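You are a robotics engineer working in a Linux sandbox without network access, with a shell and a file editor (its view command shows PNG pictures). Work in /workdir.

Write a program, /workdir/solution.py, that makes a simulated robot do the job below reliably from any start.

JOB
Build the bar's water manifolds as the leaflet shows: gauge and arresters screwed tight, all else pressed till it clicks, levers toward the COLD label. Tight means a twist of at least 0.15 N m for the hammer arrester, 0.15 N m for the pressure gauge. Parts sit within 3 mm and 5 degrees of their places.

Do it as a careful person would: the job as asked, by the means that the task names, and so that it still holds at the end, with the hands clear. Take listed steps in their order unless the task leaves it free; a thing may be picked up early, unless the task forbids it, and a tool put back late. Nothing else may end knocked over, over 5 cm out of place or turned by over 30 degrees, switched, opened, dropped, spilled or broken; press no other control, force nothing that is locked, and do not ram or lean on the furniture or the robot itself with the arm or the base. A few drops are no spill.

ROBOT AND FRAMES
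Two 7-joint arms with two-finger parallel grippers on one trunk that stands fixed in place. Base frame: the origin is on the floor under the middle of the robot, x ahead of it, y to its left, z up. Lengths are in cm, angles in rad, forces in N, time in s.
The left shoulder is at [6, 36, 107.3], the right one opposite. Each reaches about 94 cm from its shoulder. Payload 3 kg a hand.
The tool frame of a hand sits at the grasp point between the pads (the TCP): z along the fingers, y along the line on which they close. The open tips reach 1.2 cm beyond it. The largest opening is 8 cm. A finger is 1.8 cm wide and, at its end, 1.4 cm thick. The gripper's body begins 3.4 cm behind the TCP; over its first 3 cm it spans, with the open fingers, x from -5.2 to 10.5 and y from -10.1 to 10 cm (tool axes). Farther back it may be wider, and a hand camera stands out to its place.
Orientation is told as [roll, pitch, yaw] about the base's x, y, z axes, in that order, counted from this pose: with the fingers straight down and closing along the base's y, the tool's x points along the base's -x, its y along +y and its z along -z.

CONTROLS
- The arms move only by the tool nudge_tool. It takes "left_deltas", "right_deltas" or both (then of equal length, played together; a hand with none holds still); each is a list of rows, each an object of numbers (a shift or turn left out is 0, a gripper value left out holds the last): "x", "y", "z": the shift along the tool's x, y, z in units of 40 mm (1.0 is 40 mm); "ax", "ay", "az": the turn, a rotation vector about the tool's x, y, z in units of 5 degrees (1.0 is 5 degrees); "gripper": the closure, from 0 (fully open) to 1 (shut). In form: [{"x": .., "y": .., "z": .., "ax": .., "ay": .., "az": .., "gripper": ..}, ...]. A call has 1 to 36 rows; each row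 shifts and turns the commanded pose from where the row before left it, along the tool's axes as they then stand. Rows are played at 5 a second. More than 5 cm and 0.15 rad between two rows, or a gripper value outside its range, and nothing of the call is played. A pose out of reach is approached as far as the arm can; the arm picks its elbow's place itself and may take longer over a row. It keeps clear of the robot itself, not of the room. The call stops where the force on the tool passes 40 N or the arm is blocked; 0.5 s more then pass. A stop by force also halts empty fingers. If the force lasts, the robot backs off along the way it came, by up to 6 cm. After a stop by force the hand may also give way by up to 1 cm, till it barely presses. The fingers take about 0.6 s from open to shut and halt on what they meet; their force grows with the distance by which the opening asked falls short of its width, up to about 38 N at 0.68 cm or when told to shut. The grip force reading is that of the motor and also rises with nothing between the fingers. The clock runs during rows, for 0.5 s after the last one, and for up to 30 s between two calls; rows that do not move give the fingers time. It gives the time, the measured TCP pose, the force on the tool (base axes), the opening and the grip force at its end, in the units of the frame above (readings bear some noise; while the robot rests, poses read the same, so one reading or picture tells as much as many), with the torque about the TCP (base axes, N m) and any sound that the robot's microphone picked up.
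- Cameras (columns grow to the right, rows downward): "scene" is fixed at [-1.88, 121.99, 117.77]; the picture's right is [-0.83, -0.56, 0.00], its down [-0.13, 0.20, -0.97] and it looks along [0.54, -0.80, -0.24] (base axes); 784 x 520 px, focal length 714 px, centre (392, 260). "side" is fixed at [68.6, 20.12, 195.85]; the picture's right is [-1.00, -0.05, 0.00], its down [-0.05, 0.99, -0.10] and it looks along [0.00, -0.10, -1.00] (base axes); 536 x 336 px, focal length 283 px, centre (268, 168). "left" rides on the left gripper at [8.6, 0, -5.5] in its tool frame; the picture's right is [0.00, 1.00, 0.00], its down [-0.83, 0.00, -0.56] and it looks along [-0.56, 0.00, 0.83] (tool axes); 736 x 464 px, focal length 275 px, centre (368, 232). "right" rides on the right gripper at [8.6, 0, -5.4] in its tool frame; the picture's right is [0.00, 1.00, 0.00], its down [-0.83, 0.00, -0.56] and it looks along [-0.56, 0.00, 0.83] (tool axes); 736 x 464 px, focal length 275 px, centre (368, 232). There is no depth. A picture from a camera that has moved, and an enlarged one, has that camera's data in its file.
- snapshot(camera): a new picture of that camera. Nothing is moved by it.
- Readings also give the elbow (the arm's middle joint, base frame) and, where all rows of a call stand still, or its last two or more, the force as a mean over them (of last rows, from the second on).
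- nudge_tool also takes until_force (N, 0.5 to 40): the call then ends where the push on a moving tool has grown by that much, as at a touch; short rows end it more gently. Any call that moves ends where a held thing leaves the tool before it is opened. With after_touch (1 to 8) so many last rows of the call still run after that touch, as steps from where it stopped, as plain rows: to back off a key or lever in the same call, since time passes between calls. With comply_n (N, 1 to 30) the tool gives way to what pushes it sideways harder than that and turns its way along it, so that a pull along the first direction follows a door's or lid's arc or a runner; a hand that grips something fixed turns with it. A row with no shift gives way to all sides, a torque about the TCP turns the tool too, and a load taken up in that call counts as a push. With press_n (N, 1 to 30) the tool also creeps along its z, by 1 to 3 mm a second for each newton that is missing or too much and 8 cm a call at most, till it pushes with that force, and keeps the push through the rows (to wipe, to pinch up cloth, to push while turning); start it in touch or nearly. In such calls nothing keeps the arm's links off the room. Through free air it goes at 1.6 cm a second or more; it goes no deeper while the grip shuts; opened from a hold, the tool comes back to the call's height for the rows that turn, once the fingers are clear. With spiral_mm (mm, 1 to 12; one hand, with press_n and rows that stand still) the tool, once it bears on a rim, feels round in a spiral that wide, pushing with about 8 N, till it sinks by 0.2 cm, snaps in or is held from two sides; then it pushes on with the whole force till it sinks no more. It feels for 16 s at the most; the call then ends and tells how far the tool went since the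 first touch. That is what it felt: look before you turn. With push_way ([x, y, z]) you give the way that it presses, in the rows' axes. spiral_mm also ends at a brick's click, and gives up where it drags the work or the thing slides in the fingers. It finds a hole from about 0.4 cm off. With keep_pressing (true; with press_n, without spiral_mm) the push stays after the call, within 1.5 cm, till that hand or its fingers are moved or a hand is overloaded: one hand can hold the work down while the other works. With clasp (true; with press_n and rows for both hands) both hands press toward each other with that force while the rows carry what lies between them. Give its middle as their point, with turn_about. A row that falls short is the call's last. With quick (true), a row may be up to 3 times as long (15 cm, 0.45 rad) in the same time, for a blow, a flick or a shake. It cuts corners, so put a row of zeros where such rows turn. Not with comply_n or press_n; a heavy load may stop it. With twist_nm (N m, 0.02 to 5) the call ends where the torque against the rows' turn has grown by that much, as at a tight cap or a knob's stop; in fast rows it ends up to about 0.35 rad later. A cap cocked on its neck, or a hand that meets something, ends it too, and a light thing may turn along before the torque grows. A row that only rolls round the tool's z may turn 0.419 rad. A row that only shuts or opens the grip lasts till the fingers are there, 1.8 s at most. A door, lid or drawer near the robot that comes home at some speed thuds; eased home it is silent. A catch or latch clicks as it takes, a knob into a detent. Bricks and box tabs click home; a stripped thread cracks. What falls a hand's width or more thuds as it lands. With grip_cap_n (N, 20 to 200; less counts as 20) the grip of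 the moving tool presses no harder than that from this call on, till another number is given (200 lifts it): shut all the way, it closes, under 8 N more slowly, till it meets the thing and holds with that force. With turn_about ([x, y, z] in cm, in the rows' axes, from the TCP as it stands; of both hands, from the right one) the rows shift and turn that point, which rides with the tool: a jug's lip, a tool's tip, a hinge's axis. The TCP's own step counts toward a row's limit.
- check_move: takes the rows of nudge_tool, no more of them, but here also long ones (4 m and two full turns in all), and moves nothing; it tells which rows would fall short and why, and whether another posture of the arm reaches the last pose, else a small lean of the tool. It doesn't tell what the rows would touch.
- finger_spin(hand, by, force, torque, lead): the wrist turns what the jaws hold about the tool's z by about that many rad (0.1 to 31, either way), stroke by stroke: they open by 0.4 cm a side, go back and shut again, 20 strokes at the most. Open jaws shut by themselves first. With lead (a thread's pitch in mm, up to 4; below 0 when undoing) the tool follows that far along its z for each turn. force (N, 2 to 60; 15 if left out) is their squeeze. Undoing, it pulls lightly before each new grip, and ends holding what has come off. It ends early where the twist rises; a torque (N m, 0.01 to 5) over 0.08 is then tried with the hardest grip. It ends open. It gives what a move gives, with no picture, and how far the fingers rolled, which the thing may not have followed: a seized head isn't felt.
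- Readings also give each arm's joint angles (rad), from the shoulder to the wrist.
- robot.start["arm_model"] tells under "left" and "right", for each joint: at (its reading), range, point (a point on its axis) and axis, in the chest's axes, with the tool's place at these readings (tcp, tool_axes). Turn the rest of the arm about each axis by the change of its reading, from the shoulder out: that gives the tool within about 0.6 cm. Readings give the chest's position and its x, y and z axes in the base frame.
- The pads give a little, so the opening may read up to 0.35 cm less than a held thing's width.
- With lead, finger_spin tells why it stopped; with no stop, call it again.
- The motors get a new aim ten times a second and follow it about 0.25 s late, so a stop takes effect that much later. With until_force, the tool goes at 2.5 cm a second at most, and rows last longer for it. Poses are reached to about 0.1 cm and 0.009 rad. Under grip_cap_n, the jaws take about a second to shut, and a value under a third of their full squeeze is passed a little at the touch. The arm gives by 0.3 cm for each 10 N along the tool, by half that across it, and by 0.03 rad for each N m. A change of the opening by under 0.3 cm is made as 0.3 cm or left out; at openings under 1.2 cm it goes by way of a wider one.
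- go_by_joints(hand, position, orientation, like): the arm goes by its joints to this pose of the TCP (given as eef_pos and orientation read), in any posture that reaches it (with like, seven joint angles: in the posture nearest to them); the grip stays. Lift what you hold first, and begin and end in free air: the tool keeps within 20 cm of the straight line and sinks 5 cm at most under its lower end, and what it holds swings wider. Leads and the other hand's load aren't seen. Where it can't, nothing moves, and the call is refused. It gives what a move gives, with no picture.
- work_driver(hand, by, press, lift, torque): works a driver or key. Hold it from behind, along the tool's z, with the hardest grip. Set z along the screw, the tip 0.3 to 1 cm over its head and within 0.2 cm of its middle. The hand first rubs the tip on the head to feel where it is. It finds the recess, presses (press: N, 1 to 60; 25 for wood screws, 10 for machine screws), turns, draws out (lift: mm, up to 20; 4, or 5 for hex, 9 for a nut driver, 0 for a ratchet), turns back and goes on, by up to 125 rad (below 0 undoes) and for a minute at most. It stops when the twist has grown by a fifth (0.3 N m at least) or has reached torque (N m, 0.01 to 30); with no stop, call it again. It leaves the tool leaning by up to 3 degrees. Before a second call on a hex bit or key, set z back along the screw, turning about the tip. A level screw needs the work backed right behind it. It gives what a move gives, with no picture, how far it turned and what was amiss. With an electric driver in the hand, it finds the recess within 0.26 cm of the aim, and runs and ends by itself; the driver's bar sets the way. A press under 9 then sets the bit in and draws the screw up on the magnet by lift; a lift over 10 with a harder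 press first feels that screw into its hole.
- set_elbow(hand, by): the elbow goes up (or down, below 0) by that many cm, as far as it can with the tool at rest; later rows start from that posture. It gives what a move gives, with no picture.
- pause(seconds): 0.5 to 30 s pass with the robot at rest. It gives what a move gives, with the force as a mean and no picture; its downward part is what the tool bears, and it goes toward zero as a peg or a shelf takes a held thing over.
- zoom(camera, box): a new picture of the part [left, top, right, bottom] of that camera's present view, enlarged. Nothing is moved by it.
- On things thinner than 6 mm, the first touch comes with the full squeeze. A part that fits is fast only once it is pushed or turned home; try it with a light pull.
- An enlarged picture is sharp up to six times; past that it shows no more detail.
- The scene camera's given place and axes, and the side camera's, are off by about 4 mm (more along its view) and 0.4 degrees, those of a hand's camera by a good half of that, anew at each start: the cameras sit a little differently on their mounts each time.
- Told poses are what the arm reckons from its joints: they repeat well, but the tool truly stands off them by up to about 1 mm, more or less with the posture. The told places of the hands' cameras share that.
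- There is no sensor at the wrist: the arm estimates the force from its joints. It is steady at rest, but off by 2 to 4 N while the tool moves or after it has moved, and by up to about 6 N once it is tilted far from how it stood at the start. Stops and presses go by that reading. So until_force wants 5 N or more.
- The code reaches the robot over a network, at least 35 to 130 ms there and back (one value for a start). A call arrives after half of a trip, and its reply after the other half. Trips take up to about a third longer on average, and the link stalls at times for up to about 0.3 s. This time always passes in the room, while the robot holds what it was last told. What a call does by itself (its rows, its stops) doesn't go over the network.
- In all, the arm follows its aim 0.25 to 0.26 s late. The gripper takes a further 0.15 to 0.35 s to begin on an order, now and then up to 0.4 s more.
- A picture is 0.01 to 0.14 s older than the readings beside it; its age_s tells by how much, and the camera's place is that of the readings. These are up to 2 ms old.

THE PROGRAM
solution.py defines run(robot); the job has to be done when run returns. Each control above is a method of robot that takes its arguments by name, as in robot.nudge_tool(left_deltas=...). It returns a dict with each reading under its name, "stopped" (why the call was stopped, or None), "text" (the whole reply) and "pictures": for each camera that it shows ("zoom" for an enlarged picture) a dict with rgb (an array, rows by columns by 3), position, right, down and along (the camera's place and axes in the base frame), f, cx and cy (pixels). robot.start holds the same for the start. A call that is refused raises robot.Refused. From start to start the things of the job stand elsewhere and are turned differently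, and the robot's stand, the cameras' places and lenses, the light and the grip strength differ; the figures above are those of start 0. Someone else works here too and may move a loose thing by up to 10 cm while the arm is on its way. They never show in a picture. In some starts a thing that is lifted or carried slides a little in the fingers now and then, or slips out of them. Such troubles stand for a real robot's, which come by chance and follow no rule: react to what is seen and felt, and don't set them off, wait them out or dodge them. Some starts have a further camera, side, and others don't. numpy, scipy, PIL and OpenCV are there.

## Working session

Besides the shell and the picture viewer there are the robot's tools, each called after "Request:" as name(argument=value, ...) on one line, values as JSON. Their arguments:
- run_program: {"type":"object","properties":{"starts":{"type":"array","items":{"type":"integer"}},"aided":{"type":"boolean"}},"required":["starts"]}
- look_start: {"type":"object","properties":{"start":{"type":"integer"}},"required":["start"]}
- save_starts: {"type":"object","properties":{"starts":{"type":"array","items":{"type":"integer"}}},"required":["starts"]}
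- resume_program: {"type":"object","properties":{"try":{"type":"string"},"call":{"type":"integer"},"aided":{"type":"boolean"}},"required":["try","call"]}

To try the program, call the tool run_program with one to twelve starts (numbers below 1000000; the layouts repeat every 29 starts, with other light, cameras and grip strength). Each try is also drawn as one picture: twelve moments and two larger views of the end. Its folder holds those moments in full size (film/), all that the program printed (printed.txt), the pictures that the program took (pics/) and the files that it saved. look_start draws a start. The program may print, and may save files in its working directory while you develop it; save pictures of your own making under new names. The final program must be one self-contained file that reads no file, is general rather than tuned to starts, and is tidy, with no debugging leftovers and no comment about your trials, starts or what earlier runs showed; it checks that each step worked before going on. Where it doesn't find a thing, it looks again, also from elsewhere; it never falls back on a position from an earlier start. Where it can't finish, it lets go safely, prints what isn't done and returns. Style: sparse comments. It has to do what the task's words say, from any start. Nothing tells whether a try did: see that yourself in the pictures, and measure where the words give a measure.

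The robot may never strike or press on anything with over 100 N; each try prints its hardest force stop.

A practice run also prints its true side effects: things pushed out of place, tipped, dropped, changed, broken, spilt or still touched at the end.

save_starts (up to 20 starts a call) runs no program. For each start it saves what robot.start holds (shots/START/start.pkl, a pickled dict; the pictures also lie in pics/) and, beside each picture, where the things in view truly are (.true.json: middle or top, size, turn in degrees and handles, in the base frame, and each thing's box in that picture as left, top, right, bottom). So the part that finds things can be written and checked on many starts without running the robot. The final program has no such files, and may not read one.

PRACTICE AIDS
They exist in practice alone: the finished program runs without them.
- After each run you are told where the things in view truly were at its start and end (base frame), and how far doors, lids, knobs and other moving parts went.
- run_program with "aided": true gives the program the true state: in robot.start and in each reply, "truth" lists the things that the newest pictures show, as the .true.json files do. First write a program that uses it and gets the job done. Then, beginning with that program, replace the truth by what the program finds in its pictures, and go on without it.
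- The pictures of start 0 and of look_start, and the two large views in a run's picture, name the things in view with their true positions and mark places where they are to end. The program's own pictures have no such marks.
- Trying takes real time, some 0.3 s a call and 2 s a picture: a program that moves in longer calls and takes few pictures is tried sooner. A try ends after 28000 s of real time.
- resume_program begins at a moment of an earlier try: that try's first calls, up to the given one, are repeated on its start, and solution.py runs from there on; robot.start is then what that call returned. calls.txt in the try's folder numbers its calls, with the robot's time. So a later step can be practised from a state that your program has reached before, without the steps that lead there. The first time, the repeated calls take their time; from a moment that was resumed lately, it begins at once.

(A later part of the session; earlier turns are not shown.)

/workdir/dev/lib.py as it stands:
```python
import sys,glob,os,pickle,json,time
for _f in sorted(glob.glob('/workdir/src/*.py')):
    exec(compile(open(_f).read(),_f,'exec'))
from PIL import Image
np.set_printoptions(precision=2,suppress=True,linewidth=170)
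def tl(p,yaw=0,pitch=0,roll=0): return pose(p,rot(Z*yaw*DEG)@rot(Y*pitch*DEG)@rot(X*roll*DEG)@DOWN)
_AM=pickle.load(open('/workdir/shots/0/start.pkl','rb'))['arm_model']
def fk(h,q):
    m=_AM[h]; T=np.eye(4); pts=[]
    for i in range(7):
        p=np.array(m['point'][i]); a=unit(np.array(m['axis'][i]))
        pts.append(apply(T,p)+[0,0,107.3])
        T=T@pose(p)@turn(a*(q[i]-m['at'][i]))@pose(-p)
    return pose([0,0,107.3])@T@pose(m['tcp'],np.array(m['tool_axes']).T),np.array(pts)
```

```bash
cd /workdir; cat src/c_fit.py src/d_parts.py
```

```text
WOOD, COPPER, BRASS, RED, BLUE, BLACK, WHITE, HIDDEN = range(8)
# log(R/G), log(G/B) and log brightness of each paint
TINT = np.array([[0.22, 0.32, 0], [0.7, 0.7, 0], [0.27, 1.05, 0], [1.35, 0.15, 0], [-0.55, -0.8, 0],
                 [0.1, 0.1, -1.5], [0.04, 0.08, 0.7], [0, 0, 0]])


def likeness(tint):
    """How much each pixel looks like each paint, judged against the bench's wood."""
    some = tint[::6, ::6].reshape(-1, 3)
    wood = some[(np.abs(some - (0.2, 0.33, 5.2)) < (0.15, 0.18, 0.7)).all(1)]
    a, b, light = np.moveaxis(tint - np.median(np.vstack([wood, [(0.2, 0.33, 5.2)] * 50]), 0).astype(np.float32), 2, 0)
    rules = ([a + 0.3 * light - 0.22, b - 0.3 * a, 0.3 + a - b], [b - a - 0.27],
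             [a + 0.3 * light - 0.38, 0.3 * a - b], [-0.48 - b], [-0.12 - 0.3 * light, -0.06 - b, b + 0.48, 0.25 - a],
             [0.05 + 0.4 * light, -0.15 - b, b + 0.48, 0.03 - a])
    like = [np.clip(128 + 1500 * np.min(rule, 0), 0, 255).astype(np.uint8) for rule in rules]
    return np.array([255 - np.max(like, 0), *like])


class View:
    """A picture with its camera's pose (x right, y down, z along) and the solids that hide parts of it."""

    def __init__(self, picture, mount=np.eye(4), hiders=()):
        axes = Rotation.from_matrix(np.c_[picture["right"], picture["down"], picture["along"]])
        self.told = pose(picture["position"], axes.as_matrix())
        self.T, self.f, self.hiders = self.told @ mount, picture["f"], list(hiders)
        self.c = np.array([picture["cx"], picture["cy"]]) - 0.5
        self.rgb = cv2.GaussianBlur(np.asarray(picture["rgb"], np.float32), (0, 0), 0.7)
        self.size = np.array(self.rgb.shape[1::-1])
        log = np.log(self.rgb + 10)
        self.tint = np.dstack([log[..., 0] - log[..., 1], log[..., 1] - log[..., 2], log.max(2)])
        self.like = likeness(self.tint)

    def project(self, P, T=None):
        T = self.T if T is None else T
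        Q = (P - T[:3, 3]) @ T[:3, :3]
        depth = np.maximum(Q[..., 2], 1e-3)
        return self.c + self.f * Q[..., :2] / depth[..., None], depth

    def rays(self, uv):
        return unit(np.c_[(uv - self.c) / self.f, np.ones(len(uv))]) @ self.T[:3, :3].T

    def inside(self, uv, margin=0):
        return ((uv >= margin) & (uv < self.size - 1 - margin)).all(-1)


def sample(image, uv):
    uv = np.asarray(uv, np.float32)
    return cv2.remap(image, uv[..., 0], uv[..., 1], cv2.INTER_LINEAR, borderMode=cv2.BORDER_REPLICATE)


def cast(scene, origin, rays):
    """Distance and paint of the first solid on each ray; scene is a list of (solids, pose)."""
    depth, paint = np.full(len(rays), np.inf), np.full(len(rays), WOOD)
    for solids, T in scene:
        o, local = (origin - T[:3, 3]) @ T[:3, :3], rays @ T[:3, :3]
        for solid in solids:
            t = solid.hit(o, local)
            closer = t < depth
            depth[closer], paint[closer] = t[closer], solid.paint
    return depth, paint


def outline(solids, T, view, others=(), spacing=5.0):
    """Points on the visible borders between paints: (point, normal in the picture, paint behind, paint ahead)."""
    eye, ends = apply(inv(T), view.T[:3, 3]), []
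    for s in solids:
        if s.paint != HIDDEN:
            front = s.n @ eye > s.d
            a, b = front[s.edges[:, 2]], front[s.edges[:, 3]]
            ends.append(s.v[s.edges[(a != b) | (s.sharp & a & b), :2]])
    ends = np.vstack(ends)
    uv, depth = view.project(apply(T, ends))
    length = np.linalg.norm(uv[:, 1] - uv[:, 0], axis=1) * (depth.min(1) > 1)
    total = np.r_[0, np.cumsum(np.minimum(length, 2500))]
    at = np.arange(spacing / 2, total[-1], spacing)
    i = np.searchsorted(total, at, "right") - 1
    s = ((at - total[i]) / (total[i + 1] - total[i]))[:, None]
    P = ends[i, 0] * (1 - s) + ends[i, 1] * s
    normal = unit(uv[i, 1] - uv[i, 0])[:, ::-1] * [1, -1]
    px, depth = view.project(apply(T, P))
    keep = view.inside(px, 4)
    P, normal, px, depth = P[keep], normal[keep], px[keep], depth[keep]
    step = normal * np.maximum(0.6, 0.03 * view.f / depth)[:, None]
    scene = [(solids, T), *others, *view.hiders]
    reach, paint = cast(scene, view.T[:3, 3], view.rays(np.vstack([px - step, px + step])))
    reach, paint = reach.reshape(2, -1), paint.reshape(2, -1)
    own = np.linalg.norm(apply(T, P) - view.T[:3, 3], axis=1)
    keep = (paint[0] != paint[1]) & (paint.max(0) != HIDDEN) & (np.abs(reach.min(0) - own) < 0.9)
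    return P[keep], normal[keep], paint[0, keep], paint[1, keep]


def match(solids, T, view, reach, others=()):
    """Seeks each outline point's border in the picture, up to reach cm away."""
    P, normal, behind, ahead = outline(solids, T, view, others)
    if not len(P):
        return P, normal, np.zeros((0, 2)), np.zeros(0), np.zeros(0)
    px, depth = view.project(apply(T, P))
    span = int(np.clip(reach * view.f / np.median(depth), 2, 80))
    k = int(np.clip(0.06 * view.f / np.median(depth), 2, 4))
    t = np.arange(-span - k - 1, span + k + 2)
    line = px[:, None] + t[:, None] * normal[:, None]
    change = TINT[behind] - TINT[ahead]
    change[:, :2] *= np.where(change[:, 2:] == 0, 1, 1.5)
    profile = np.einsum("ntc,nc->nt", sample(view.tint, line), change) / (change ** 2).sum(1)[:, None]
    kernel = np.r_[np.ones(k), 0, -np.ones(k)] / k
    drop = ndimage.correlate1d(profile, kernel, axis=1, mode="nearest")
    score = np.where(np.abs(t) <= span, np.minimum(drop, 0.6 + 0.2 * drop) * (1 - 0.35 * (t / span) ** 2), -9)
    best, n = score.argmax(1), np.arange(len(P))
    strength = np.clip((drop[n, best] - 0.1) / 0.3, 0, 1)
    strength *= drop[n, best] >= np.maximum(drop[n, best - 1], drop[n, best + 1]) - 0.02
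    rgb = sample(view.rgb, line)
    contrast = unit(rgb[n, best - 2] - rgb[n, best + 2] + 1e-3)
    around = best[:, None] + np.arange(-2, 3)
    slope = np.einsum("ntc,nc->nt", rgb[n[:, None], around - 1] - rgb[n[:, None], around + 1], contrast)
    slope = np.maximum(slope - 0.4 * slope.max(1, keepdims=True), 0) + 1e-6
    offset = (slope * t[around]).sum(1) / slope.sum(1)
    return P, normal, px + offset[:, None] * normal, strength, 0.02 + 0.3 * depth / view.f


def misfit(found, T, view, camera=None):
    """How far (cm) each matched border lies off the model's."""
    P, normal, target = found[:3]
    px, depth = view.project(apply(T, P), camera)
    return ((px - target) * normal).sum(1) * depth / view.f


def solve(residual, weight, x, sigma, scale, rounds=4):
    """Robust least squares with a Gaussian prior (sigma) about zero."""
    for _ in range(rounds):
        r = residual(x)
        J = np.array([(residual(x + d) - r) / 1e-4 for d in np.eye(len(x)) * 1e-4]).T
        w = weight / (1 + (r / scale) ** 2) ** 2
        x = x - np.linalg.solve(J.T @ (w[:, None] * J) + np.diag(sigma ** -2.0), J.T @ (w * r) + x / sigma ** 2)
    return x


def weights(found):
    return np.concatenate([f[3] * min(1, 60 / (len(f[3]) + 1)) / f[4] ** 2 for f in found])


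def fit(solids, T0, views, sigma, reach=0.8, others=(), move=nudged):
    """Fits a pose to the pictures. Gives the pose, the share of the outline found there, and its point count."""
    x, sigma = np.zeros(len(sigma)), np.array(sigma, float)
    for r in [r for r in (2.0, 1.2, 0.8, 0.5) if r <= reach] + [0.3, 0.15, 0.15]:
        found = [match(solids, move(T0, x), v, r, others) for v in views]
        w = weights(found)
        if len(w) < 8:
            return T0, 0.0, 0

        def residual(x):
            T = move(T0, x)
            return np.concatenate([misfit(f, T, v) for f, v in zip(found, views)])

        x = solve(residual, w, x, sigma, r * 0.6)
    strength, error = (np.concatenate([f[i] for f in found]) for i in (3, 4))
    return move(T0, x), float(np.mean(np.minimum(1, 2 * strength) * (np.abs(residual(x)) < 3 * error))), len(w)
BENCH = 74.0
ALONG_X, ALONG_Y = turn(Y * np.pi / 2), turn(-X * np.pi / 2)


def valve_solids(paint):
    return [lathe([(1.24, -1), (1.24, 1)], BRASS), lathe([(1.2, -2.25), (1.2, 2.25)], BRASS),
            lathe([(1.26, 2.25), (1.26, 3.05)], paint), lathe([(1.26, -3.05), (1.26, -2.25)], paint),
            lathe([(0.46, 1), (0.46, 1.8)], BRASS, ALONG_Y, 16),
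            block([(0.4, 1.6, 1.8), (0.5, 1.7, 1.95), (0.5, 1.7, 2.35), (0.4, 1.6, 2.5)], paint, ALONG_Y),
            lathe([(0.85, -3.055), (0.85, 3.055)], HIDDEN, sides=16)]


def manifold_solids(paint, start, clamps, nipples):
    pipe, end = pose(Z * 2.15) @ ALONG_X, 15.13
    solids = [lathe([(1.42, start + 0.5), (1.42, end - 0.5)], COPPER, pipe),
              lathe([(1.27, start), (1.52, start + 0.25), (1.52, start + 1.2)], COPPER, pipe),
              lathe([(1.52, end - 1.2), (1.52, end - 0.25), (1.27, end)], COPPER, pipe)]
    solids += [block([(0.9, 1.8, 0), (0.9, 1.8, 3.65), (0.7, 1.6, 3.85)], paint, pose(X * x)) for x in clamps]
    solids += [lathe([(0.79, 2.15), (0.79, 6.45), (0.67, 6.6)], COPPER, pose(X * x)) for x in OUTLETS]
    for x in nipples:
        solids += [lathe([(1.1, 3.3), (1.1, 4.41), (0.95, 4.56)], BRASS, flat(x, 0, 0, np.pi / 2), 6),
                   lathe([(0.6, 4.56), (0.6, 5.5), (0.48, 5.9)], BRASS, pose(X * x), 16)]
    return solids


def board_solids():
    solids = [box((-18, -8.5, 0), (18, 8.5, 1.8), WOOD), box((-2.5, -8.15, 1.8), (2.5, -6.35, 1.83), BLUE),
              box((-15.5, 2.9, 1.8), (-10.5, 5.1, 1.83), RED)]
    for paint, x, y in SOCKETS:
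        for s in (-1, 1):
            for a, b, at in ((0.2, 2.26, (x + s * 1.16, y, 0)), (1.36, 0.2, (x, y + s * 2.06, 0))):
                solids.append(block([(a, b, 1.8), (a, b, 2.38), (a - 0.12, b - 0.12, 2.5)], paint, pose(at)))
    return solids


def stub_solids(paint, at=np.eye(4)):
    return [lathe([(0.78, 0), (0.78, 7.1)], paint, at), lathe([(0.9, 7.1), (0.9, 8.2), (0.7, 8.4)], BLACK, at)]


OUTLETS = (-5.5, 0, 5.5)
SOCKETS = (BLUE, -8.8, -4), (BLUE, 8.8, -4), (RED, -2.75, 4), (RED, 8.8, 4)
HOLES = [(BLUE if (i + j) % 2 else RED, pose((6 * i - 6, 6 * j - 3, 0.8))) for i in range(3) for j in range(2)]
RACK = box((-9, -5.5, 0), (9, 5.5, 3), WOOD)
SOLIDS = {
    "board": board_solids(),
    "leaflet": [box((0, -21, 0), (0.1, 21, 30), WHITE), box((0.05, -23, -2), (0.15, 23, 30), WOOD)],
    "rack": [RACK],
    "full rack": [RACK] + [s for paint, at in HOLES for s in stub_solids(paint, at)],
    "cold manifold": manifold_solids(BLUE, -15.13, (-8.8, 8.8), (-12.2, 12.2)),
    "hot manifold": manifold_solids(RED, -8.57, (-2.75, 8.8), (12.2,)),
    "cold valve": valve_solids(BLUE),
    "hot valve": valve_solids(RED),
    "cold stub": stub_solids(BLUE),
    "hot stub": stub_solids(RED),
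    "arrester": [lathe([(1.0, 1.5), (1.3, 2.3), (1.3, 7.6), (1.15, 8.0), (0.8, 8.2)], COPPER),
                 lathe([(1.3, 0), (1.3, 1.5)], BRASS), lathe([(0.7, -0.005), (0.7, 1)], HIDDEN, sides=16)],
    "gauge": [lathe([(1.3, 0), (1.3, 1.5)], HIDDEN, sides=16),
              lathe([(2.1, 1.5), (2.3, 1.7), (2.3, 3.52), (2.15, 3.72)], BLACK), lathe([(2.05, 3.6), (2.05, 3.74)], WHITE)],
}
# The ways in which each can rest on a level surface; for parts, upright comes first.
RESTS = {
    "leaflet": [pose(Z * 0.8) @ turn(Y * 30 * DEG)],
    "board": [np.eye(4)],
    "rack": [np.eye(4)],
    "manifold": [np.eye(4)] + [pose(Z * 1.8) @ turn(X * s * np.pi / 2) for s in (1, -1)],
    "valve": [pose(Z * 3.05)] + [pose(Z * 1.25) @ turn(-X * 14 * DEG) @ turn(Y * s * np.pi / 2) for s in (1, -1)],
    "stub": [np.eye(4), pose(Z * 0.82) @ ALONG_X],
    "arrester": [np.eye(4), pose(Z * 1.28) @ ALONG_X],
    "gauge": [np.eye(4), pose(Z * 2.3) @ ALONG_X, pose(Z * 3.74) @ turn(X * np.pi)],
}
ROUND = ("stub", "arrester", "gauge")
ROWS = {"cold": -4, "hot": 4}
SEATS = {"arrester": [pose((12.2, y, 6.4)) for y in ROWS.values()], "gauge": [pose((-12.2, -4, 6.4))]}
for row, y in ROWS.items():
    SEATS[row + " manifold"] = [pose((0, y, 1.8))]
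    SEATS[row + " valve"] = [flat(x, y, 9.45, np.pi) for x in OUTLETS]
    SEATS[row + " stub"] = [pose((x, y, 10.4)) for x in OUTLETS]


def finger_solids(width):
    def ring(z, x, inner, outer):
        return [(x, inner, z), (-x, inner, z), (-x, outer, z), (x, outer, z)]

    rings = ((ring(1.35, 1.05, -0.2, 1.3), ring(-0.8, 1.05, -0.2, 1.7)),
             (ring(-0.8, 1.05, 0, 1.7), ring(-2.4, 1.2, 0.4, 2.9)),
             (ring(-2.4, 1.2, 0.1, 2.9), ring(-4.4, 1.2, -0.1, 2.9)))
    return [Solid(r, HIDDEN, turn(Z * a) @ pose(Y * width / 2)) for r in rings for a in (0, np.pi)] + [PALM]


PALM = box((-1.9, -10.2, -5), (1.9, 10.2, -3.4), HIDDEN)
```

```bash
cd /workdir; cat src/e_find.py src/f_robot.py
```

```text
def scan(solids, T, pitch, ways):
    """The points and paints that parallel rays meet on the solids from each of these ways."""
    points, paints = [], []
    for way in unit(np.array(ways, float)):
        frame = rot(unit(np.cross(Z, way + (1e-6, 0, 0))) * np.arccos(way[2]))
        corners = apply(T, np.vstack([s.v for s in solids])) @ frame
        lo, hi = corners.min(0), corners.max(0)
        ticks = [np.linspace(a + 0.02, b - 0.02, int((b - a) / pitch) + 2) for a, b in zip(lo[:2], hi[:2])]
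        eye = frame @ ((lo + hi) / 2 + 3000 * Z)
        rays = unit(np.stack(np.meshgrid(*ticks, hi[2]), -1).reshape(-1, 3) @ frame.T - eye)
        depth, paint = cast([(solids, T)], eye, rays)
        points.append(eye + rays[depth < np.inf] * depth[depth < np.inf, None])
        paints.append(paint[depth < np.inf])
    return np.vstack(points), np.concatenate(paints)


def choose(points, paints, most, first=COPPER):
    order = np.random.default_rng(0).permutation(len(points))
    chosen = np.concatenate([order[paints[order] == p][:most] for p in range(first, HIDDEN)])
    return points[chosen], paints[chosen]


@lru_cache
def surface(kind):
    points, paints = scan(SOLIDS[kind], np.eye(4), 0.25, [X, -X, Y, -Y, Z, -Z])
    return points, choose(points, paints, 90)[0]


class Thing:
    def __init__(self, kind, T=np.eye(4)):
        self.kind, self.family, self.solids, self.T = kind, kind.split()[-1], SOLIDS[kind], T
        self.cloud, self.probes = surface(kind)

    def at(self, T):
        other = copy(self)
        other.T = T
        return other

    def add(self, part, seat):
        self.solids = self.solids + [Solid(s.rings, s.paint, seat) for s in part.solids]
        self.cloud = np.vstack([self.cloud, apply(seat, part.cloud)])
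        self.probes = np.vstack([self.probes, apply(seat, part.probes[::3])])

    def middle(self):
        return apply(self.T, self.cloud.mean(0))


def scene_of(things):
    return [(t.solids, t.T) for t in things]


def on_bench(T, x):
    return nudged(T, np.array([x[0], x[1], 0, 0, 0, x[2]]))


class Evidence:
    """For level grids above the bench: how much the pictures agree that each cell bears a paint."""

    def __init__(self, views, lo, hi, cell):
        self.lo, self.cell, self.views, self.levels = np.array(lo), cell, views, {}
        self.shape = np.ceil((hi - self.lo) / cell).astype(int)
        self.open = [np.ones(v.size[::-1], np.uint8) for v in views]
        for view, mask in zip(views, self.open):
            for solids, T in view.hiders:
                for s in solids:
                    cv2.fillConvexPoly(mask, cv2.convexHull(view.project(apply(T, s.v))[0].astype(np.int32)), 0)

    def layer(self, paint, z):
        if (paint, z) not in self.levels:
            cells = np.moveaxis(np.indices(self.shape), 0, 2) * self.cell + self.lo
            cells, total, count = np.dstack([cells, np.full(self.shape, z)]).astype(np.float32), 0.012, 0.1
            for view, mask in zip(self.views, self.open):
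                uv, depth = view.project(cells)
                weight = sample(mask, uv) * view.inside(uv) * np.clip(depth, 0, 1) * (30 / np.maximum(depth, 30)) ** 2
                total, count = total + weight * sample(view.like[paint], uv) / 255, count + weight
            self.levels[paint, z] = (total / count).astype(np.float32)
        return self.levels[paint, z]

    def poses(self, thing, rest):
        """The likeliest (score, pose) of a thing that rests this way."""
        if thing.kind == "leaflet":
            points, paints = scan(thing.solids, rest, self.cell, [Z])
            low = points[:, 2] < BENCH + 3
            points, paints = choose(points[low], paints[low], 200, WOOD)
        else:
            ways = [Z] + [2 * Z + d for d in (X, -X, Y, -Y)]
            points, paints = choose(*scan(thing.solids, rest, self.cell, ways), 32)
        middle = np.r_[(points.min(0) + points.max(0))[:2] / 2, 0]
        points = points - middle
        radius = np.linalg.norm(points[:, :2], axis=1).max()
        pad, (rows, columns) = int(radius / self.cell) + 2, self.shape
        keys = list(zip(paints, np.round((points[:, 2] - 0.2) / self.cell) * self.cell))
        layers = {key: np.pad(self.layer(*key), pad) for key in set(keys)}
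        yaws = np.linspace(0, 2 * np.pi, int(np.clip(4 * radius / self.cell, 4, 150)), endpoint=False)
        yaws = yaws[np.cos(yaws) > 0.6] if thing.kind == "leaflet" else yaws
        best, best_yaw = np.zeros(self.shape, np.float32), np.zeros(self.shape)
        for yaw in yaws:
            sums = {paint: np.zeros_like(best) for paint in set(paints)}
            for key, (i, j, _) in zip(keys, np.round(points @ rot(Z * yaw).T / self.cell).astype(int) + pad):
                sums[key[0]] += layers[key][i:i + rows, j:j + columns]
            score = np.prod([total / np.sum(paints == paint) + 0.05 for paint, total in sums.items()], 0)
            best_yaw[score > best] = yaw
            best = np.maximum(best, score)
        best = best ** (1 / len(sums))
        peaks = np.argwhere((best == ndimage.maximum_filter(best, 7)) & (best > 0.22))
        peaks = sorted(map(tuple, peaks), key=lambda p: -best[p])[:16]
        return [(best[p], flat(*self.lo + np.array(p) * self.cell, 0, best_yaw[p]) @ pose(-middle) @ rest) for p in peaks]


def agreement(thing, views, others):
    """How well the pictures show the thing's paints where it should be seen, and how much of it is in view."""
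    points = apply(thing.T, thing.probes)
    total, count = np.zeros(8), np.zeros(8)
    for view in views:
        uv = view.project(points)[0]
        uv = uv[view.inside(uv)]
        if len(uv):
            rays, eye = view.rays(uv), view.T[:3, 3]
            depth, paint = cast(scene_of([thing]), eye, rays)
            shown = (depth < cast(scene_of(others) + view.hiders, eye, rays)[0]) & (paint != HIDDEN) & (paint != WOOD)
            u, v = np.round(uv[shown]).astype(int).T
            weight = np.minimum(1, 30 / depth[shown]) ** 2
            total += np.bincount(paint[shown], weight * view.like[paint[shown], v, u] / 255, 8)
            count += np.bincount(paint[shown], weight, 8)
    weight = np.minimum(count, 30)
    return weight @ (total / (count + 1e-9)) / (weight.sum() + 1e-9), count.sum() / len(points)


def overlaps(thing, others):
    for other in others:
        points = apply(inv(other.T) @ thing.T, thing.probes)
        if np.mean(np.any([(points @ s.n.T < s.d + 0.2).all(1) for s in other.solids], 0)) > 0.15:
            return True
    return False


def settle(thing, views, others, reach=0.8):
    """The thing shifted to where the pictures show it, and a score that is about 1 where it truly stands."""
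    T, quality, _ = fit(thing.solids, thing.T, views, (1, 1, 0.2), reach, scene_of(others), on_bench)
    likely, seen = agreement(thing.at(T), views, others)
    return thing.at(T), (likely + quality / 2) * (seen > 0.12)


def search(thing, evidence, others, rests, count=1):
    """Up to count things like this one that the pictures show clear of the others, each with its score."""
    guesses = sorted((g for rest in rests for g in evidence.poses(thing, rest)), key=lambda g: -g[0])
    guesses = (thing.at(T) for _, T in guesses if not overlaps(thing.at(T), others))
    found = [settle(guess, evidence.views, others) for guess in islice(guesses, count + 3)
             if agreement(guess, evidence.views, others)[0] > 0.25]
    kept = []
    for guess, score in sorted(found, key=lambda f: -f[1]):
        if not overlaps(guess, [t for t, _ in kept]):
            kept.append((guess, score))
    return kept[:count]


def calibrate(views, things):
    """Fits both cameras' true seats (views: a list for each) along with the places of the things that they show."""
    every = [(k, v) for k, own in enumerate(views) for v in own]
    start, x = [t.T for t in things], np.zeros(12 + 3 * len(things))
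    sigma = np.r_[np.tile([0.2, 0.2, 0.3, 0.005, 0.005, 0.005], 2), np.tile([1, 1, 0.1], len(things))]

    def unpack(x):
        return [nudged(np.eye(4), m) for m in x[:12].reshape(2, 6)], [on_bench(T, d) for T, d in zip(start, x[12:].reshape(-1, 3))]

    def residual(x):
        mounts, poses = unpack(x)
        cameras = {v: v.told @ mounts[k] for k, v in every}
        return np.concatenate([misfit(f, poses[i], v, cameras[v]) for i, v, f in found])

    for reach in 0.7, 0.35, 0.2:
        found = [(i, v, match(t.solids, t.T, v, reach, scene_of(things[:i] + things[i + 1:])))
                 for i, t in enumerate(things) for _, v in every]
        found = [f for f in found if len(f[2][0]) > 15]
        x = solve(residual, weights([f for _, _, f in found]), x, sigma, reach * 0.5, 3)
        mounts, poses = unpack(x)
        for k, v in every:
            v.T = v.told @ mounts[k]
        for thing, T in zip(things, poses):
            thing.T = T
    return mounts
class Trouble(Exception):
    pass


def tool(p, yaw=0.0, pitch=0.0, roll=0.0):
    return pose(p, rot(Z * yaw) @ rot(Y * pitch) @ rot(X * roll) @ DOWN)


def steps(way, length, angle):
    """The way's poses after the first, with more put in between so that no step is too long."""
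    out = []
    for A, B in zip(way, way[1:]):
        d, a = gap(A, B)
        n = int(max(1, np.ceil(d / length), np.ceil(a / angle)))
        out += [between(A, B, (i + 1) / n) for i in range(n)]
    return out


class Hand:
    def __init__(self, robot, name):
        self.robot, self.name, self.side = robot, name, 1 if name == "left" else -1
        self.shoulder = np.add(robot.start["arm_model"][name]["point"][0], robot.start["chest position"])
        self.mount, self.heard = np.eye(4), ""
        self.read(robot.start)
        self.aim = self.pose

    def read(self, reply):
        def get(key):
            return np.array(reply[f"{self.name}_{key}"], float)

        self.pose = pose(get("eef_pos"), Rotation.from_euler("xyz", get("orientation")).as_matrix() @ DOWN)
        self.force, self.torque, self.joints = get("force"), get("torque"), get("joint angles")
        self.width, self.stopped, self.text = float(get("width")), reply["stopped"], reply["text"]
        self.heard += str(reply.get("heard", ""))

    def call(self, control, **arguments):
        self.read(getattr(self.robot, control)(hand=self.name, **arguments))
        self.aim = self.pose

    def play(self, rows, **options):
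        self.read(self.robot.nudge_tool(**{self.name + "_deltas": rows}, **options))

    def follow(self, way, length=4.5, angle=0.14, width=None, **options):
        """Moves the tool through the poses; tells whether it got through without a stop."""
        poses = [self.aim] + steps([self.aim, *way], length, angle)
        rows = []
        for A, B in zip(poses, poses[1:]):
            D = inv(A) @ B
            values = np.r_[D[:3, 3] / 4, rotvec(D[:3, :3]) / (5 * DEG)]
            rows.append(dict(zip(("x", "y", "z", "ax", "ay", "az"), values.tolist())))
        if width is not None:
            rows[0]["gripper"] = 1 - width / 8
        for i in range(0, len(rows), 36):
            self.play(rows[i:i + 36], **options)
            self.aim = poses[min(i + 36, len(rows))]
            d, a = gap(self.aim, self.pose)
            self.aim = between(self.aim, self.pose, 1 if self.stopped or d > 0.4 or a > 0.03 else 0.5)
            if self.stopped:
                return False
        return True

    def grip(self, width, **options):
        self.play([{"gripper": 1 - width / 8}], **options)

    def picture(self, box=None):
        if box is None:
            return self.robot.snapshot(camera=self.name)["pictures"][self.name]
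        return self.robot.zoom(camera=self.name, box=[int(b) for b in box])["pictures"]["zoom"]
```

```bash
cd /workdir; cat src/g_plan.py; cat lib.py data.py t_find.py; cat solution.py
```

```text
Grip = namedtuple("Grip", "tool width cost fits")
Move = namedtuple("Move", "hand part grasp held width opening goal cost")
LEANS = np.array([0, 12, 24, 36, 48, 60, 75, 90, 105, 120, 132]) * DEG
SPINS = np.arange(24) * 15 * DEG


def grasps(at, spins, leans, height, lying):
    """Tool poses on a round handle along z; lying is how high its axis is when it lies on the bench."""
    for spin, lean, side in product(spins, leans, (1, -1)):
        if lean or side > 0:
            c, s = np.cos(lean), np.sin(lean)
            ahead = max(1.2 * c + 0.9 * s, 1.0)
            off = max(0, 1.2 * s + 0.9 * abs(c) + 0.22 - lying) * (lean > 20 * DEG)
            yield at @ turn(Z * spin) @ pose((side * off, 0, height(ahead))) @ turn(Y * side * lean) @ DOWNWARD, lean


def valve_grips():
    for end in np.eye(4), turn(Y * np.pi):
        for spin in -14 * DEG, 14 * DEG:
            for G, _ in grasps(end, (spin, spin + np.pi), LEANS[2:], lambda ahead: 1.85 + ahead, 1.25):
                if G[:3, 2] @ Y > 0:
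                    continue
                yield Grip(G, 2.45, 0.3, False)
        for spin, back in product(np.arange(-2, 3) * 15 * DEG, (0, 1)):
            for G, lean in grasps(end, [spin + np.pi * (back - 0.5)], LEANS[:4], lambda _: 2.35, 9):
                yield Grip(G, 2.45, spin ** 2 + lean, not lean and not back and end[2, 2] > 0)


def manifold_grips(middle, clamps):
    for x in OUTLETS:
        cost, near = ((x - middle) / 4) ** 2, abs(x - middle) < 3.5
        for G, lean in grasps(pose(X * x), (np.pi / 2, -np.pi / 2), LEANS[:9], lambda ahead: 4.15 + ahead, 1.8):
            yield Grip(G, 1.57, cost, near and lean < 0.5)
        for G, lean in grasps(pose(X * x), [s for s in SPINS[::2] if abs(np.cos(s)) > 0.1], LEANS[:3], lambda _: 5.4, 9):
            yield Grip(G, 1.57, cost + 0.4, near and lean < 0.5)
    for x, width in [(x, 3.85) for x in clamps] + [(x, 2.84) for x in (-2.75, 2.75) if x not in clamps]:
        at = pose((x, 0, 2.15 if width < 3 else 1.92)) @ ALONG_X @ turn(Z * np.pi / 2)
        for G, _ in grasps(at, (0, np.pi), np.arange(54, 127, 12) * DEG, lambda _: 0, 1.8):
            yield Grip(G, width, ((x - middle) / 5) ** 2 + 0.3, False)


def round_grips(width, lying, top, lower, most):
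    for G, lean in grasps(np.eye(4), [0], LEANS, lambda _: top, lying):
        yield Grip(G, width, 0, lean <= most)
    for height, diameter in lower:
        for G, _ in grasps(np.eye(4), [0], LEANS[4:], lambda _: height, lying):
            yield Grip(G, diameter, 0.3, False)


DOWNWARD = pose(R=DOWN)
GRIPS = {"cold manifold": list(manifold_grips(0, (-8.8, 8.8))), "hot manifold": list(manifold_grips(3.3, (-2.75, 8.8))),
         "valve": list(valve_grips()), "stub": list(round_grips(1.82, 0.82, 7.6, [(4.2, 1.56), (1.6, 1.56)], 0.25)),
         "arrester": list(round_grips(2.52, 1.28, 6.6, [(4.6, 2.52), (2.8, 2.52)], 0)),
         "gauge": list(round_grips(4.5, 2.3, 2.9, [], 0))}


def hull_points(solids, pitch):
    points = np.vstack([scan(solids, np.eye(4), pitch, [X, -X, Y, -Y, Z])[0]] + [s.v for s in solids])
    return points[np.unique(np.round(points / pitch * 1.5), axis=0, return_index=True)[1]]


FINGER = hull_points([box((-0.9, 0, -0.7), (0.9, 1.45, 1.2), HIDDEN), box((-1.1, 0.4, -3.4), (1.1, 2.6, -2.4), HIDDEN),
                      box((-1, 0.3, -2.4), (1, 2.0, -1.3), HIDDEN)], 0.7)
BODY = hull_points([block([(3, 10.2, -11), (2.6, 10.2, -6), (1.9, 10.2, -3.4)], HIDDEN),
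                    box((-5.25, -1.6, -8.1), (-3.1, 1.6, -4.4), HIDDEN), box((-2, -11, -16), (2, 11, -11), HIDDEN),
                    lathe([(4.6, -17), (4.6, -11)], HIDDEN, sides=12), box((3, -0.8, -10), (8, 0.8, -7), HIDDEN),
                    block([(0.95, 1.3, -1.35), (0.95, 1.3, 1.35)], HIDDEN, pose((9.35, 0, -6.63)) @ turn(Y * 56 * DEG))],
                   1.3)


def finger_points(openings):
    one = FINGER + np.reshape(openings, (-1, 1, 1)) / 2 * Y
    return np.concatenate([one, one * (1, -1, 1)], 1)


class Ground:
    """The heights of what stands on the bench, each widened by a choice of margins (cm)."""
    LO, SHAPE, CELL = np.array([10.0, -90.0]), (460, 740), 0.25

    def __init__(self, things):
        top, self.maps = np.full(self.SHAPE, BENCH, np.float32), {}
        for thing in things:
            points = apply(thing.T, thing.cloud)
            np.maximum.at(top.reshape(-1), self.index(points), points[:, 2].astype(np.float32))
        for k in range(1, 35):
            top = cv2.dilate(top, cv2.getStructuringElement(cv2.MORPH_RECT if k % 2 else cv2.MORPH_CROSS, (3, 3)))
            if k * self.CELL in (0.25, 0.75, 1.5, 2.5, 3.5, 6.5, 8.5):
                self.maps[k * self.CELL] = top

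    @classmethod
    def index(cls, points):
        cells = ((points[..., :2] - cls.LO) / cls.CELL).astype(np.int32)
        return np.clip(cells[..., 0], 0, cls.SHAPE[0] - 1) * cls.SHAPE[1] + np.clip(cells[..., 1], 0, cls.SHAPE[1] - 1)

    def room(self, points, margin):
        return (points[..., 2] - self.maps[margin].reshape(-1)[self.index(points)]).min(-1)

    def arm_room(self, balls):
        return np.minimum(self.room(balls, 3.5) - 6, self.room(balls, 6.5) - 3)


def rate(hand, tools, openings, ground, bare):
    """The cost of each tool pose: inf where it is out of reach or meets something (the fingers: something on bare)."""
    cost = np.full(len(tools), np.inf)
    i = np.flatnonzero(np.linalg.norm(tools[:, :3, 3] - 20.7 * tools[:, :3, 2] - hand.shoulder, axis=1) < 81)
    tips = apply_each(tools[i], finger_points(np.broadcast_to(openings, len(tools))[i]))
    fits = bare.room(tips, 0.25) > 0.1
    i, tight = i[fits], bare.room(tips[fits], 0.75) < 0
    body = apply_each(tools[i], BODY)
    fits = ground.room(body, 0.75) > 0.45
    i, tight = i[fits], 0.6 * tight[fits] + 0.4 * np.clip(1.5 - ground.room(body[fits], 1.5), 0, 2)
    for part in np.array_split(np.arange(len(i)), len(i) // 300 + 1):
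        strain, _, balls = postures(tools[i[part]], hand.shoulder, hand.side)
        crowded = 0.3 * np.clip(6 - ground.room(balls, 8.5), 0, 3)
        cost[i[part]] = np.where(ground.arm_room(balls) > 0.5, strain + tight[part] + crowded, np.inf)
    return cost + 0.8 * (1 - tools[:, 2, 2] ** 2)


def variants(part):
    """Poses that the part may be taken to have, as (pose, skew): a skew one is swung round by the closing fingers."""
    T, axis = part.T, part.T[:3, 2]
    if part.family not in ROUND:
        return [(T, 0)]
    if abs(axis[2]) > 0.8:
        return [(T @ turn(Z * spin), 0) for spin in SPINS]
    level = pose(T[:3, 3], np.c_[np.cross(unit(np.cross(Z, axis)), axis), unit(np.cross(Z, axis)), axis])
    return list(product((level, level @ turn(Z * np.pi)), np.array([0, -20, 20, -40, 40, -55, 55]) * DEG))


def picks(part, hands, things, fitting):
    """The ways to take hold of the part, as moves without a goal."""
    bare, ground, options = Ground(things), Ground(things + [part]), []
    for (T, skew), grip in product(variants(part), GRIPS.get(part.kind) or GRIPS[part.family]):
        grasp = T @ grip.tool
        if grasp[2, 2] < -0.3 and abs(grasp[2, 1]) < 0.3 and (not fitting or grip.fits and not skew):
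            opening = 8 if skew else min(8, grip.width + 1.7)
            options.append(Move(None, part, nudged(grasp, np.r_[0, 0, 0, Z * skew]), inv(grip.tool), grip.width,
                                opening, None, grip.cost + (2 + 4 * abs(skew)) * bool(skew)))
    found = []
    for hand in hands if options else ():
        costs = rate(hand, np.array([m.grasp for m in options]), [m.opening for m in options], ground, bare)
        found += [m._replace(hand=hand, cost=m.cost + c) for m, c in zip(options, costs) if c < np.inf]
    return sorted(found, key=lambda m: m.cost), bare


def moves(part, goals, hands, things, fitting=False):
    """The best move to each goal that has one, cheapest first; goals are (pose, cost)."""
    poses, extra = np.array([T for T, _ in goals]), np.array([c for _, c in goals])
    options, ground = picks(part, hands, things, fitting)
    best, tried = [None] * len(goals), {}
    for option in options:
        tools = poses @ inv(option.held)
        i = np.flatnonzero((tools[:, 2, 2] < -0.3) & (np.abs(tools[:, 2, 1]) < 0.3))
        key = option.hand, option.held.round(3).tobytes()
        if not len(i) or key in tried or sum(h is option.hand for h, _ in tried) >= 12:
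            continue
        tried[key] = True
        costs = rate(option.hand, tools[i], min(8, option.width + 1.5), ground, ground) + option.cost + extra[i]
        costs += 0.15 * np.arccos(np.clip(tools[i, :3, 0] @ option.grasp[:3, 0], -1, 1))
        for k, cost in zip(i, costs):
            if cost < (best[k].cost if best[k] else np.inf):
                best[k] = option._replace(goal=poses[k], cost=cost)
    return sorted(filter(None, best), key=lambda m: m.cost)


def spots(part, rests, things, area, merit):
    """Free places on the bench (inside area, a mask like Ground's) where the part can rest, as (pose, cost)."""
    free = area & (Ground(things).maps[0.25] < BENCH + 0.1)
    space = (ndimage.distance_transform_edt(free) * Ground.CELL).reshape(-1)
    cells = np.argwhere(free[::8, ::8]) * 8 * Ground.CELL + Ground.LO
    cells = np.c_[cells, np.full(len(cells), BENCH)]
    turned = [turn(Z * yaw) @ rest for rest in rests for yaw in SPINS]
    turned = [shifted(T, -part.at(T).middle() * (1, 1, 0)) for T in turned]
    room = np.array([space[Ground.index(cells[:, None] + apply(T, part.probes[::4]))].min(1) for T in turned])
    cost = np.where(room > 1.2, 0.05 * np.maximum(0, 6 - room) ** 2, np.inf) + merit(cells)
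    rank, chosen = cost.min(0), []
    while len(chosen) < 22 and rank.min() < np.inf:
        chosen.append(rank.argmin())
        rank[np.linalg.norm(cells - cells[chosen[-1]], axis=1) < 5] = np.inf
    return [(shifted(T, cells[i]), cost[k, i]) for i in chosen for k, T in enumerate(turned) if cost[k, i] < np.inf]
exec(open('/workdir/dev/lib.py').read())
def run(robot):
    print=lambda *a:None
    t0=time.time()
    H={n:Hand(robot,n) for n in('left','right')}
    b=[t for t in robot.start['truth'] if t['name']=='manifold board'][0]['centre']
    log=[]
    def go(h,p,yaw,pitch=0):
        a=np.r_[h.cur]; c=np.r_[p[0],p[1]*h.side,p[2],yaw*h.side,pitch]; h.cur=c
        n=int(max(1,np.linalg.norm(c[:3]-a[:3])/4+1,np.hypot(c[3]-a[3],c[4]-a[4])/7.5+1))
        way=[tl(v[:3],v[3],v[4]) for v in np.linspace(a,c,n+1)[1:]]
        t=time.time(); h.follow(way); print(h.name,c,'err',np.round(gap(h.pose,way[-1]),3),h.joints,h.stopped,round(time.time()-t,1))
    def shot(h):
        t=time.time()
        r=robot.snapshot(camera=h.name); log.append((h.name,h.pose,h.width,r.get('truth'))); print('  pic',round(time.time()-t,1))
    for h in H.values():
        h.cur=np.r_[h.pose[:3,3],0,0]; go(h,(h.cur[0],h.cur[1]*h.side,105),0)
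    for h in sorted(H.values(),key=lambda h:-h.cur[1]*h.side): go(h,(42,52,105),0)
    for h in H.values():
        by=b[1]*h.side
        go(h,(52,50,104),0,20); shot(h)
        go(h,(55,14,104),0,20); shot(h)
        go(h,(b[0]-12,by+3,89),0,0); shot(h)
        go(h,(b[0]-4,by+12,89),-90,0); shot(h)
        go(h,(b[0]-2,by+5,89),-180,20); shot(h)
        go(h,(b[0]-2,by+5,104),-180,20)
        go(h,(80,16,104),-180,30); shot(h)
        go(h,(82,46,104),-180,30); shot(h)
        go(h,(42,52,105),0)
    pickle.dump(log,open('log.pkl','wb')); print('real',time.time()-t0,t0%10000,h.text[:40])cat: lib.py: No such file or directory
cat: data.py: No such file or directory
cat: t_find.py: No such file or directory
```

```bash
cd /workdir/dev; ls; cat lib.py data.py t_find.py ex.py mont.py; cat ../start0/pics/000_scene.json | head -40; ls ../runs
```

```text
__pycache__
base0.py
data.py
ex.py
exp12.py
found0.pkl
found1.pkl
found10.pkl
found11.pkl
found12.pkl
found14.pkl
found15.pkl
found16.pkl
found17.pkl
found18.pkl
found2.pkl
found20.pkl
found21.pkl
found22.pkl
found3.pkl
found9.pkl
lib.py
mont.py
pic.py
shape.py
t_find.py
import sys,glob,os,pickle,json,time
for _f in sorted(glob.glob('/workdir/src/*.py')):
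    exec(compile(open(_f).read(),_f,'exec'))
from PIL import Image
np.set_printoptions(precision=2,suppress=True,linewidth=170)
def tl(p,yaw=0,pitch=0,roll=0): return pose(p,rot(Z*yaw*DEG)@rot(Y*pitch*DEG)@rot(X*roll*DEG)@DOWN)
_AM=pickle.load(open('/workdir/shots/0/start.pkl','rb'))['arm_model']
def fk(h,q):
    m=_AM[h]; T=np.eye(4); pts=[]
    for i in range(7):
        p=np.array(m['point'][i]); a=unit(np.array(m['axis'][i]))
        pts.append(apply(T,p)+[0,0,107.3])
        T=T@pose(p)@turn(a*(q[i]-m['at'][i]))@pose(-p)
    return pose([0,0,107.3])@T@pose(m['tcp'],np.array(m['tool_axes']).T),np.array(pts)
exec(open('/workdir/dev/lib.py').read())
def loadpic(f):
    j=json.load(open(f[:-4]+'.json')); p={k:np.array(v) if isinstance(v,list) else v for k,v in j.items()}
    p['rgb']=np.array(Image.open(f).convert('RGB')); return p
SUR={int(d.split('start')[1]):d for d in glob.glob('/workdir/runs/019_*')+glob.glob('/workdir/runs/020_*')}
def survey(s):
    d=SUR[s]; log=pickle.load(open(d+'/log.pkl','rb'))
    fs=[f for f in sorted(glob.glob(d+'/pics/*.png')) if '000_' not in f]
    return [(h,T,w,loadpic(f),tr) for (h,T,w,tr),f in zip(log,fs)]
def truth(s):
    th={}
    for f in glob.glob(f'/workdir/shots/{s%29}/pics/*.true.json'):
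        for t in json.load(open(f))['things']: th[(t['name'],tuple(t['centre']))]=t
    return list(th.values())
def camT(p):
    R=np.c_[p['right'],p['down'],p['along']]; u,_,vt=np.linalg.svd(R); return pose(p['position'],u@vt)
def wire(im,solids,T,view,col=(0,255,0),sc=1):
    eye=apply(inv(T),view.T[:3,3])
    for s in solids:
        fr=s.n@eye>s.d; a,b=fr[s.edges[:,2]],fr[s.edges[:,3]]
        e=s.edges[(a!=b)|(s.sharp&a&b),:2]
        uv,d=view.project(apply(T,s.v))
        for i,j in e:
            if min(d[i],d[j])>.5: cv2.line(im,tuple(((uv[i]+.5)*sc*16-8).astype(int).tolist()),tuple(((uv[j]+.5)*sc*16-8).astype(int).tolist()),col,1,cv2.LINE_AA,4)
exec(open('/workdir/dev/data.py').read())
BENCH=74
for s in map(int,sys.argv[1:]):
    S=survey(s); V=[View(p,hiders=[(finger_solids(w),T)]) for h,T,w,p,tr in S]
    far=[V[i] for i in (0,1,5,6,7,8,12,13)]
    th=[]; t0=time.time(); out=[]
    for kind,n in (('leaflet',1),('board',1),('cold manifold',1),('hot manifold',1),('full rack',1),('gauge',1),('arrester',2),('cold valve',3),('hot valve',3)):
        t=time.time()
        if kind=='gauge':
            m=calibrate([V[:7],V[7:]],th[1:]); out.append('cal %.1fs'%(time.time()-t)); t=time.time()
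        if kind in('leaflet','gauge'): E=Evidence(far,(38,-66),(108,76),.4)
        R=RESTS[kind.split()[-1]]; R=R[:1] if 'manif' not in kind else R
        r=search(kind,E,th,[pose(Z*BENCH)@x for x in R],n+1)
        th+=[x for _,x in r[:n]]
        out.append('%s %s'%(kind[0]+kind.split()[-1][0],' '.join('%.2f'%x for x,_ in r))+(' MISSING' if len(r)<n else ''))
    print(s,th[0].T[:2,3],round(heading(th[0].T[:3,1])/DEG-90),'; '.join(out),'total %.1f'%(time.time()-t0))
    pickle.dump(([(t.kind,t.T) for t in th],m),open(f'/workdir/dev/found{s}.pkl','wb'))
    ims=[]
    for i in (5,12,1,8):
        im=S[i][3]['rgb'].copy()
        for t in th: wire(im,t.solids,t.T,V[i])
        ims.append(im)
    Image.fromarray(np.vstack([np.hstack(ims[:2]),np.hstack(ims[2:])])).save('/tmp/a%d.png'%s)
exec(open('/workdir/src/a_geo.py').read())
import time
def ori2R(o): return Rotation.from_euler('xyz',o).as_matrix()@DOWN
def R2ori(R): return Rotation.from_matrix(R@DOWN).as_euler('xyz')
def tool(p,yaw=0,pitch=0,roll=0): return pose(p,rot(Z*yaw*DEG)@rot(Y*pitch*DEG)@rot(X*roll*DEG)@DOWN)
class Ex:
    def __init__(s,robot): s.r=robot; s.dt=0; s.last=robot.start; s.truth=robot.start.get('truth')
    def T(s,h): return pose(s.last[h+'_eef_pos'],ori2R(s.last[h+'_orientation']))
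    def call(s,name,**k):
        t=time.time(); r=getattr(s.r,name)(**k); s.dt=time.time()-t
        if 'left_eef_pos' in r: s.last=r
        if 'truth' in r: s.truth=r['truth']
        return r
    def say(s,h,tag=''):
        r=s.last
        extra=[l for l in r['text'].split('\n') if not any(l.startswith(k) for k in('left_','right_','chest','clock','left joints','right joints','truth'))]
        print(tag,h[0],r[h+'_eef_pos'],r[h+'_orientation'],'F',r[h+'_force'],'M',r[h+'_torque'],'w',r[h+'_width'],r[h+'_gripper_force'],'t',r['clock'],'dt%.1f'%s.dt,extra,r['stopped'] or '')
    def rows(s,A,B,step=3.5,ang=.12):
        d,a=gap(A,B); n=int(max(1,np.ceil(d/step),np.ceil(a/ang))); out=[]
        for i in range(n):
            D=inv(between(A,B,i/n))@between(A,B,(i+1)/n)
            out.append(dict(zip(('x','y','z','ax','ay','az'),map(float,np.r_[D[:3,3]/4,rotvec(D[:3,:3])/(5*DEG)]))))
        return out
    def go(s,h,T,step=3.5,ang=.12,w=None,tag='go',still=0,**k):
        rows=s.rows(s.T(h),T,step,ang)+[{'x':0}]*still
        if w is not None: rows[0]['gripper']=1-w/8
        for i in range(0,len(rows),36):
            r=s.call('nudge_tool',**{h+'_deltas':rows[i:i+36]},**k)
            if r['stopped']: break
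        e=s.T(h); s.say(h,tag+' err%s'%np.r_[e[:3,3]-T[:3,3],rotvec(e[:3,:3]@T[:3,:3].T)/DEG].round(2)); return r
    def up(s,h,d,**k): return s.go(h,shifted(s.T(h),Z*d),**k)
    def grip(s,h,w,**k):
        s.call('nudge_tool',**{h+'_deltas':[{'gripper':1-w/8}]},**k); s.say(h,'grip')
    def still(s,h,n,tag='still',**k):
        r=s.call('nudge_tool',**{h+'_deltas':[{'x':0}]*n},**k); s.say(h,tag); return r
    def find(s,name): return [t for t in s.truth if t['name']==name]
    def shot(s,h,box=None):
        return s.call('zoom',camera=h,box=box) if box else s.call('snapshot',camera=h)
    def scene(s,P,half=10,cam='scene'):
        c=s.r.start['pictures'][cam] if not hasattr(s,'sc') else s.sc
        d=np.array(P)-c['position']; z=d@c['along']; u=c['cx']+c['f']*(d@c['right'])/z; v=c['cy']+c['f']*(d@c['down'])/z; hh=half*c['f']/z; H,W=c['rgb'].shape[:2]
        return s.call('zoom',camera=cam,box=[int(max(0,u-1.5*hh)),int(max(0,v-hh)),int(min(W,u+1.5*hh)),int(min(H,v+hh))])
exec(open('/workdir/src/c_fit.py').read()); exec(open('/workdir/src/d_parts.py').read())
def camT(p):
    R=np.c_[p['right'],p['down'],p['along']]; u,_,vt=np.linalg.svd(R); return pose(p['position'],u@vt)
def _view(s,h,box=None):
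    r=s.shot(h,box); p=r['pictures']['zoom' if box else h]; return View(p,camT(p))
def _meas(s,h,name,T0,sig,reach=2.0,box=None):
    v=s.view(h,box); T,q,n=fit(SOLIDS[name],T0,[v],sig,reach)
    print('  fit',name,T[:3,3].round(2),Rotation.from_matrix(T[:3,:3]).as_euler('xyz',degrees=True).round(1),round(q,2),n); return T
Ex.view=_view; Ex.meas=_meas
import sys,glob
from PIL import Image,ImageDraw
def mont(fs,out='/tmp/a.png',cols=3,sc=1.0):
    ims=[Image.open(f).convert('RGB') for f in fs]
    w=int(max(i.width for i in ims)*sc); h=int(max(i.height for i in ims)*sc)
    W=Image.new('RGB',(w*cols,h*((len(ims)+cols-1)//cols)))
    for k,(i,f) in enumerate(zip(ims,fs)):
        i=i.resize((int(i.width*sc),int(i.height*sc)),Image.LANCZOS); ImageDraw.Draw(i).text((3,3),f.split('/')[-1],fill=(255,255,0))
        W.paste(i,((k%cols)*w,(k//cols)*h))
    W.save(out)
if __name__=='__main__':
    mont(sys.argv[4:],sys.argv[1],int(sys.argv[2]),float(sys.argv[3]))
{"position": [-1.88, 121.99, 117.77], "right": [-0.8284, -0.5602, 0.0], "down": [-0.1334, 0.1972, -0.9713], "along": [0.5441, -0.8045, -0.2381], "f": 714.3, "cx": 392.0, "cy": 260.0, "age_s": 0.049}003_start0
004_start0
005_start0
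006_start0
007_start12
008_start12
009_start12
010_start12
011_start12
012_start12
013_start12
014_start12
015_start12
016_start12
017_start12
018_start12
019_start0
019_start1
019_start2
019_start3
020_start10
020_start11
020_start12
020_start14
020_start15
020_start16
020_start17
020_start18
020_start20
020_start21
020_start22
020_start9
```

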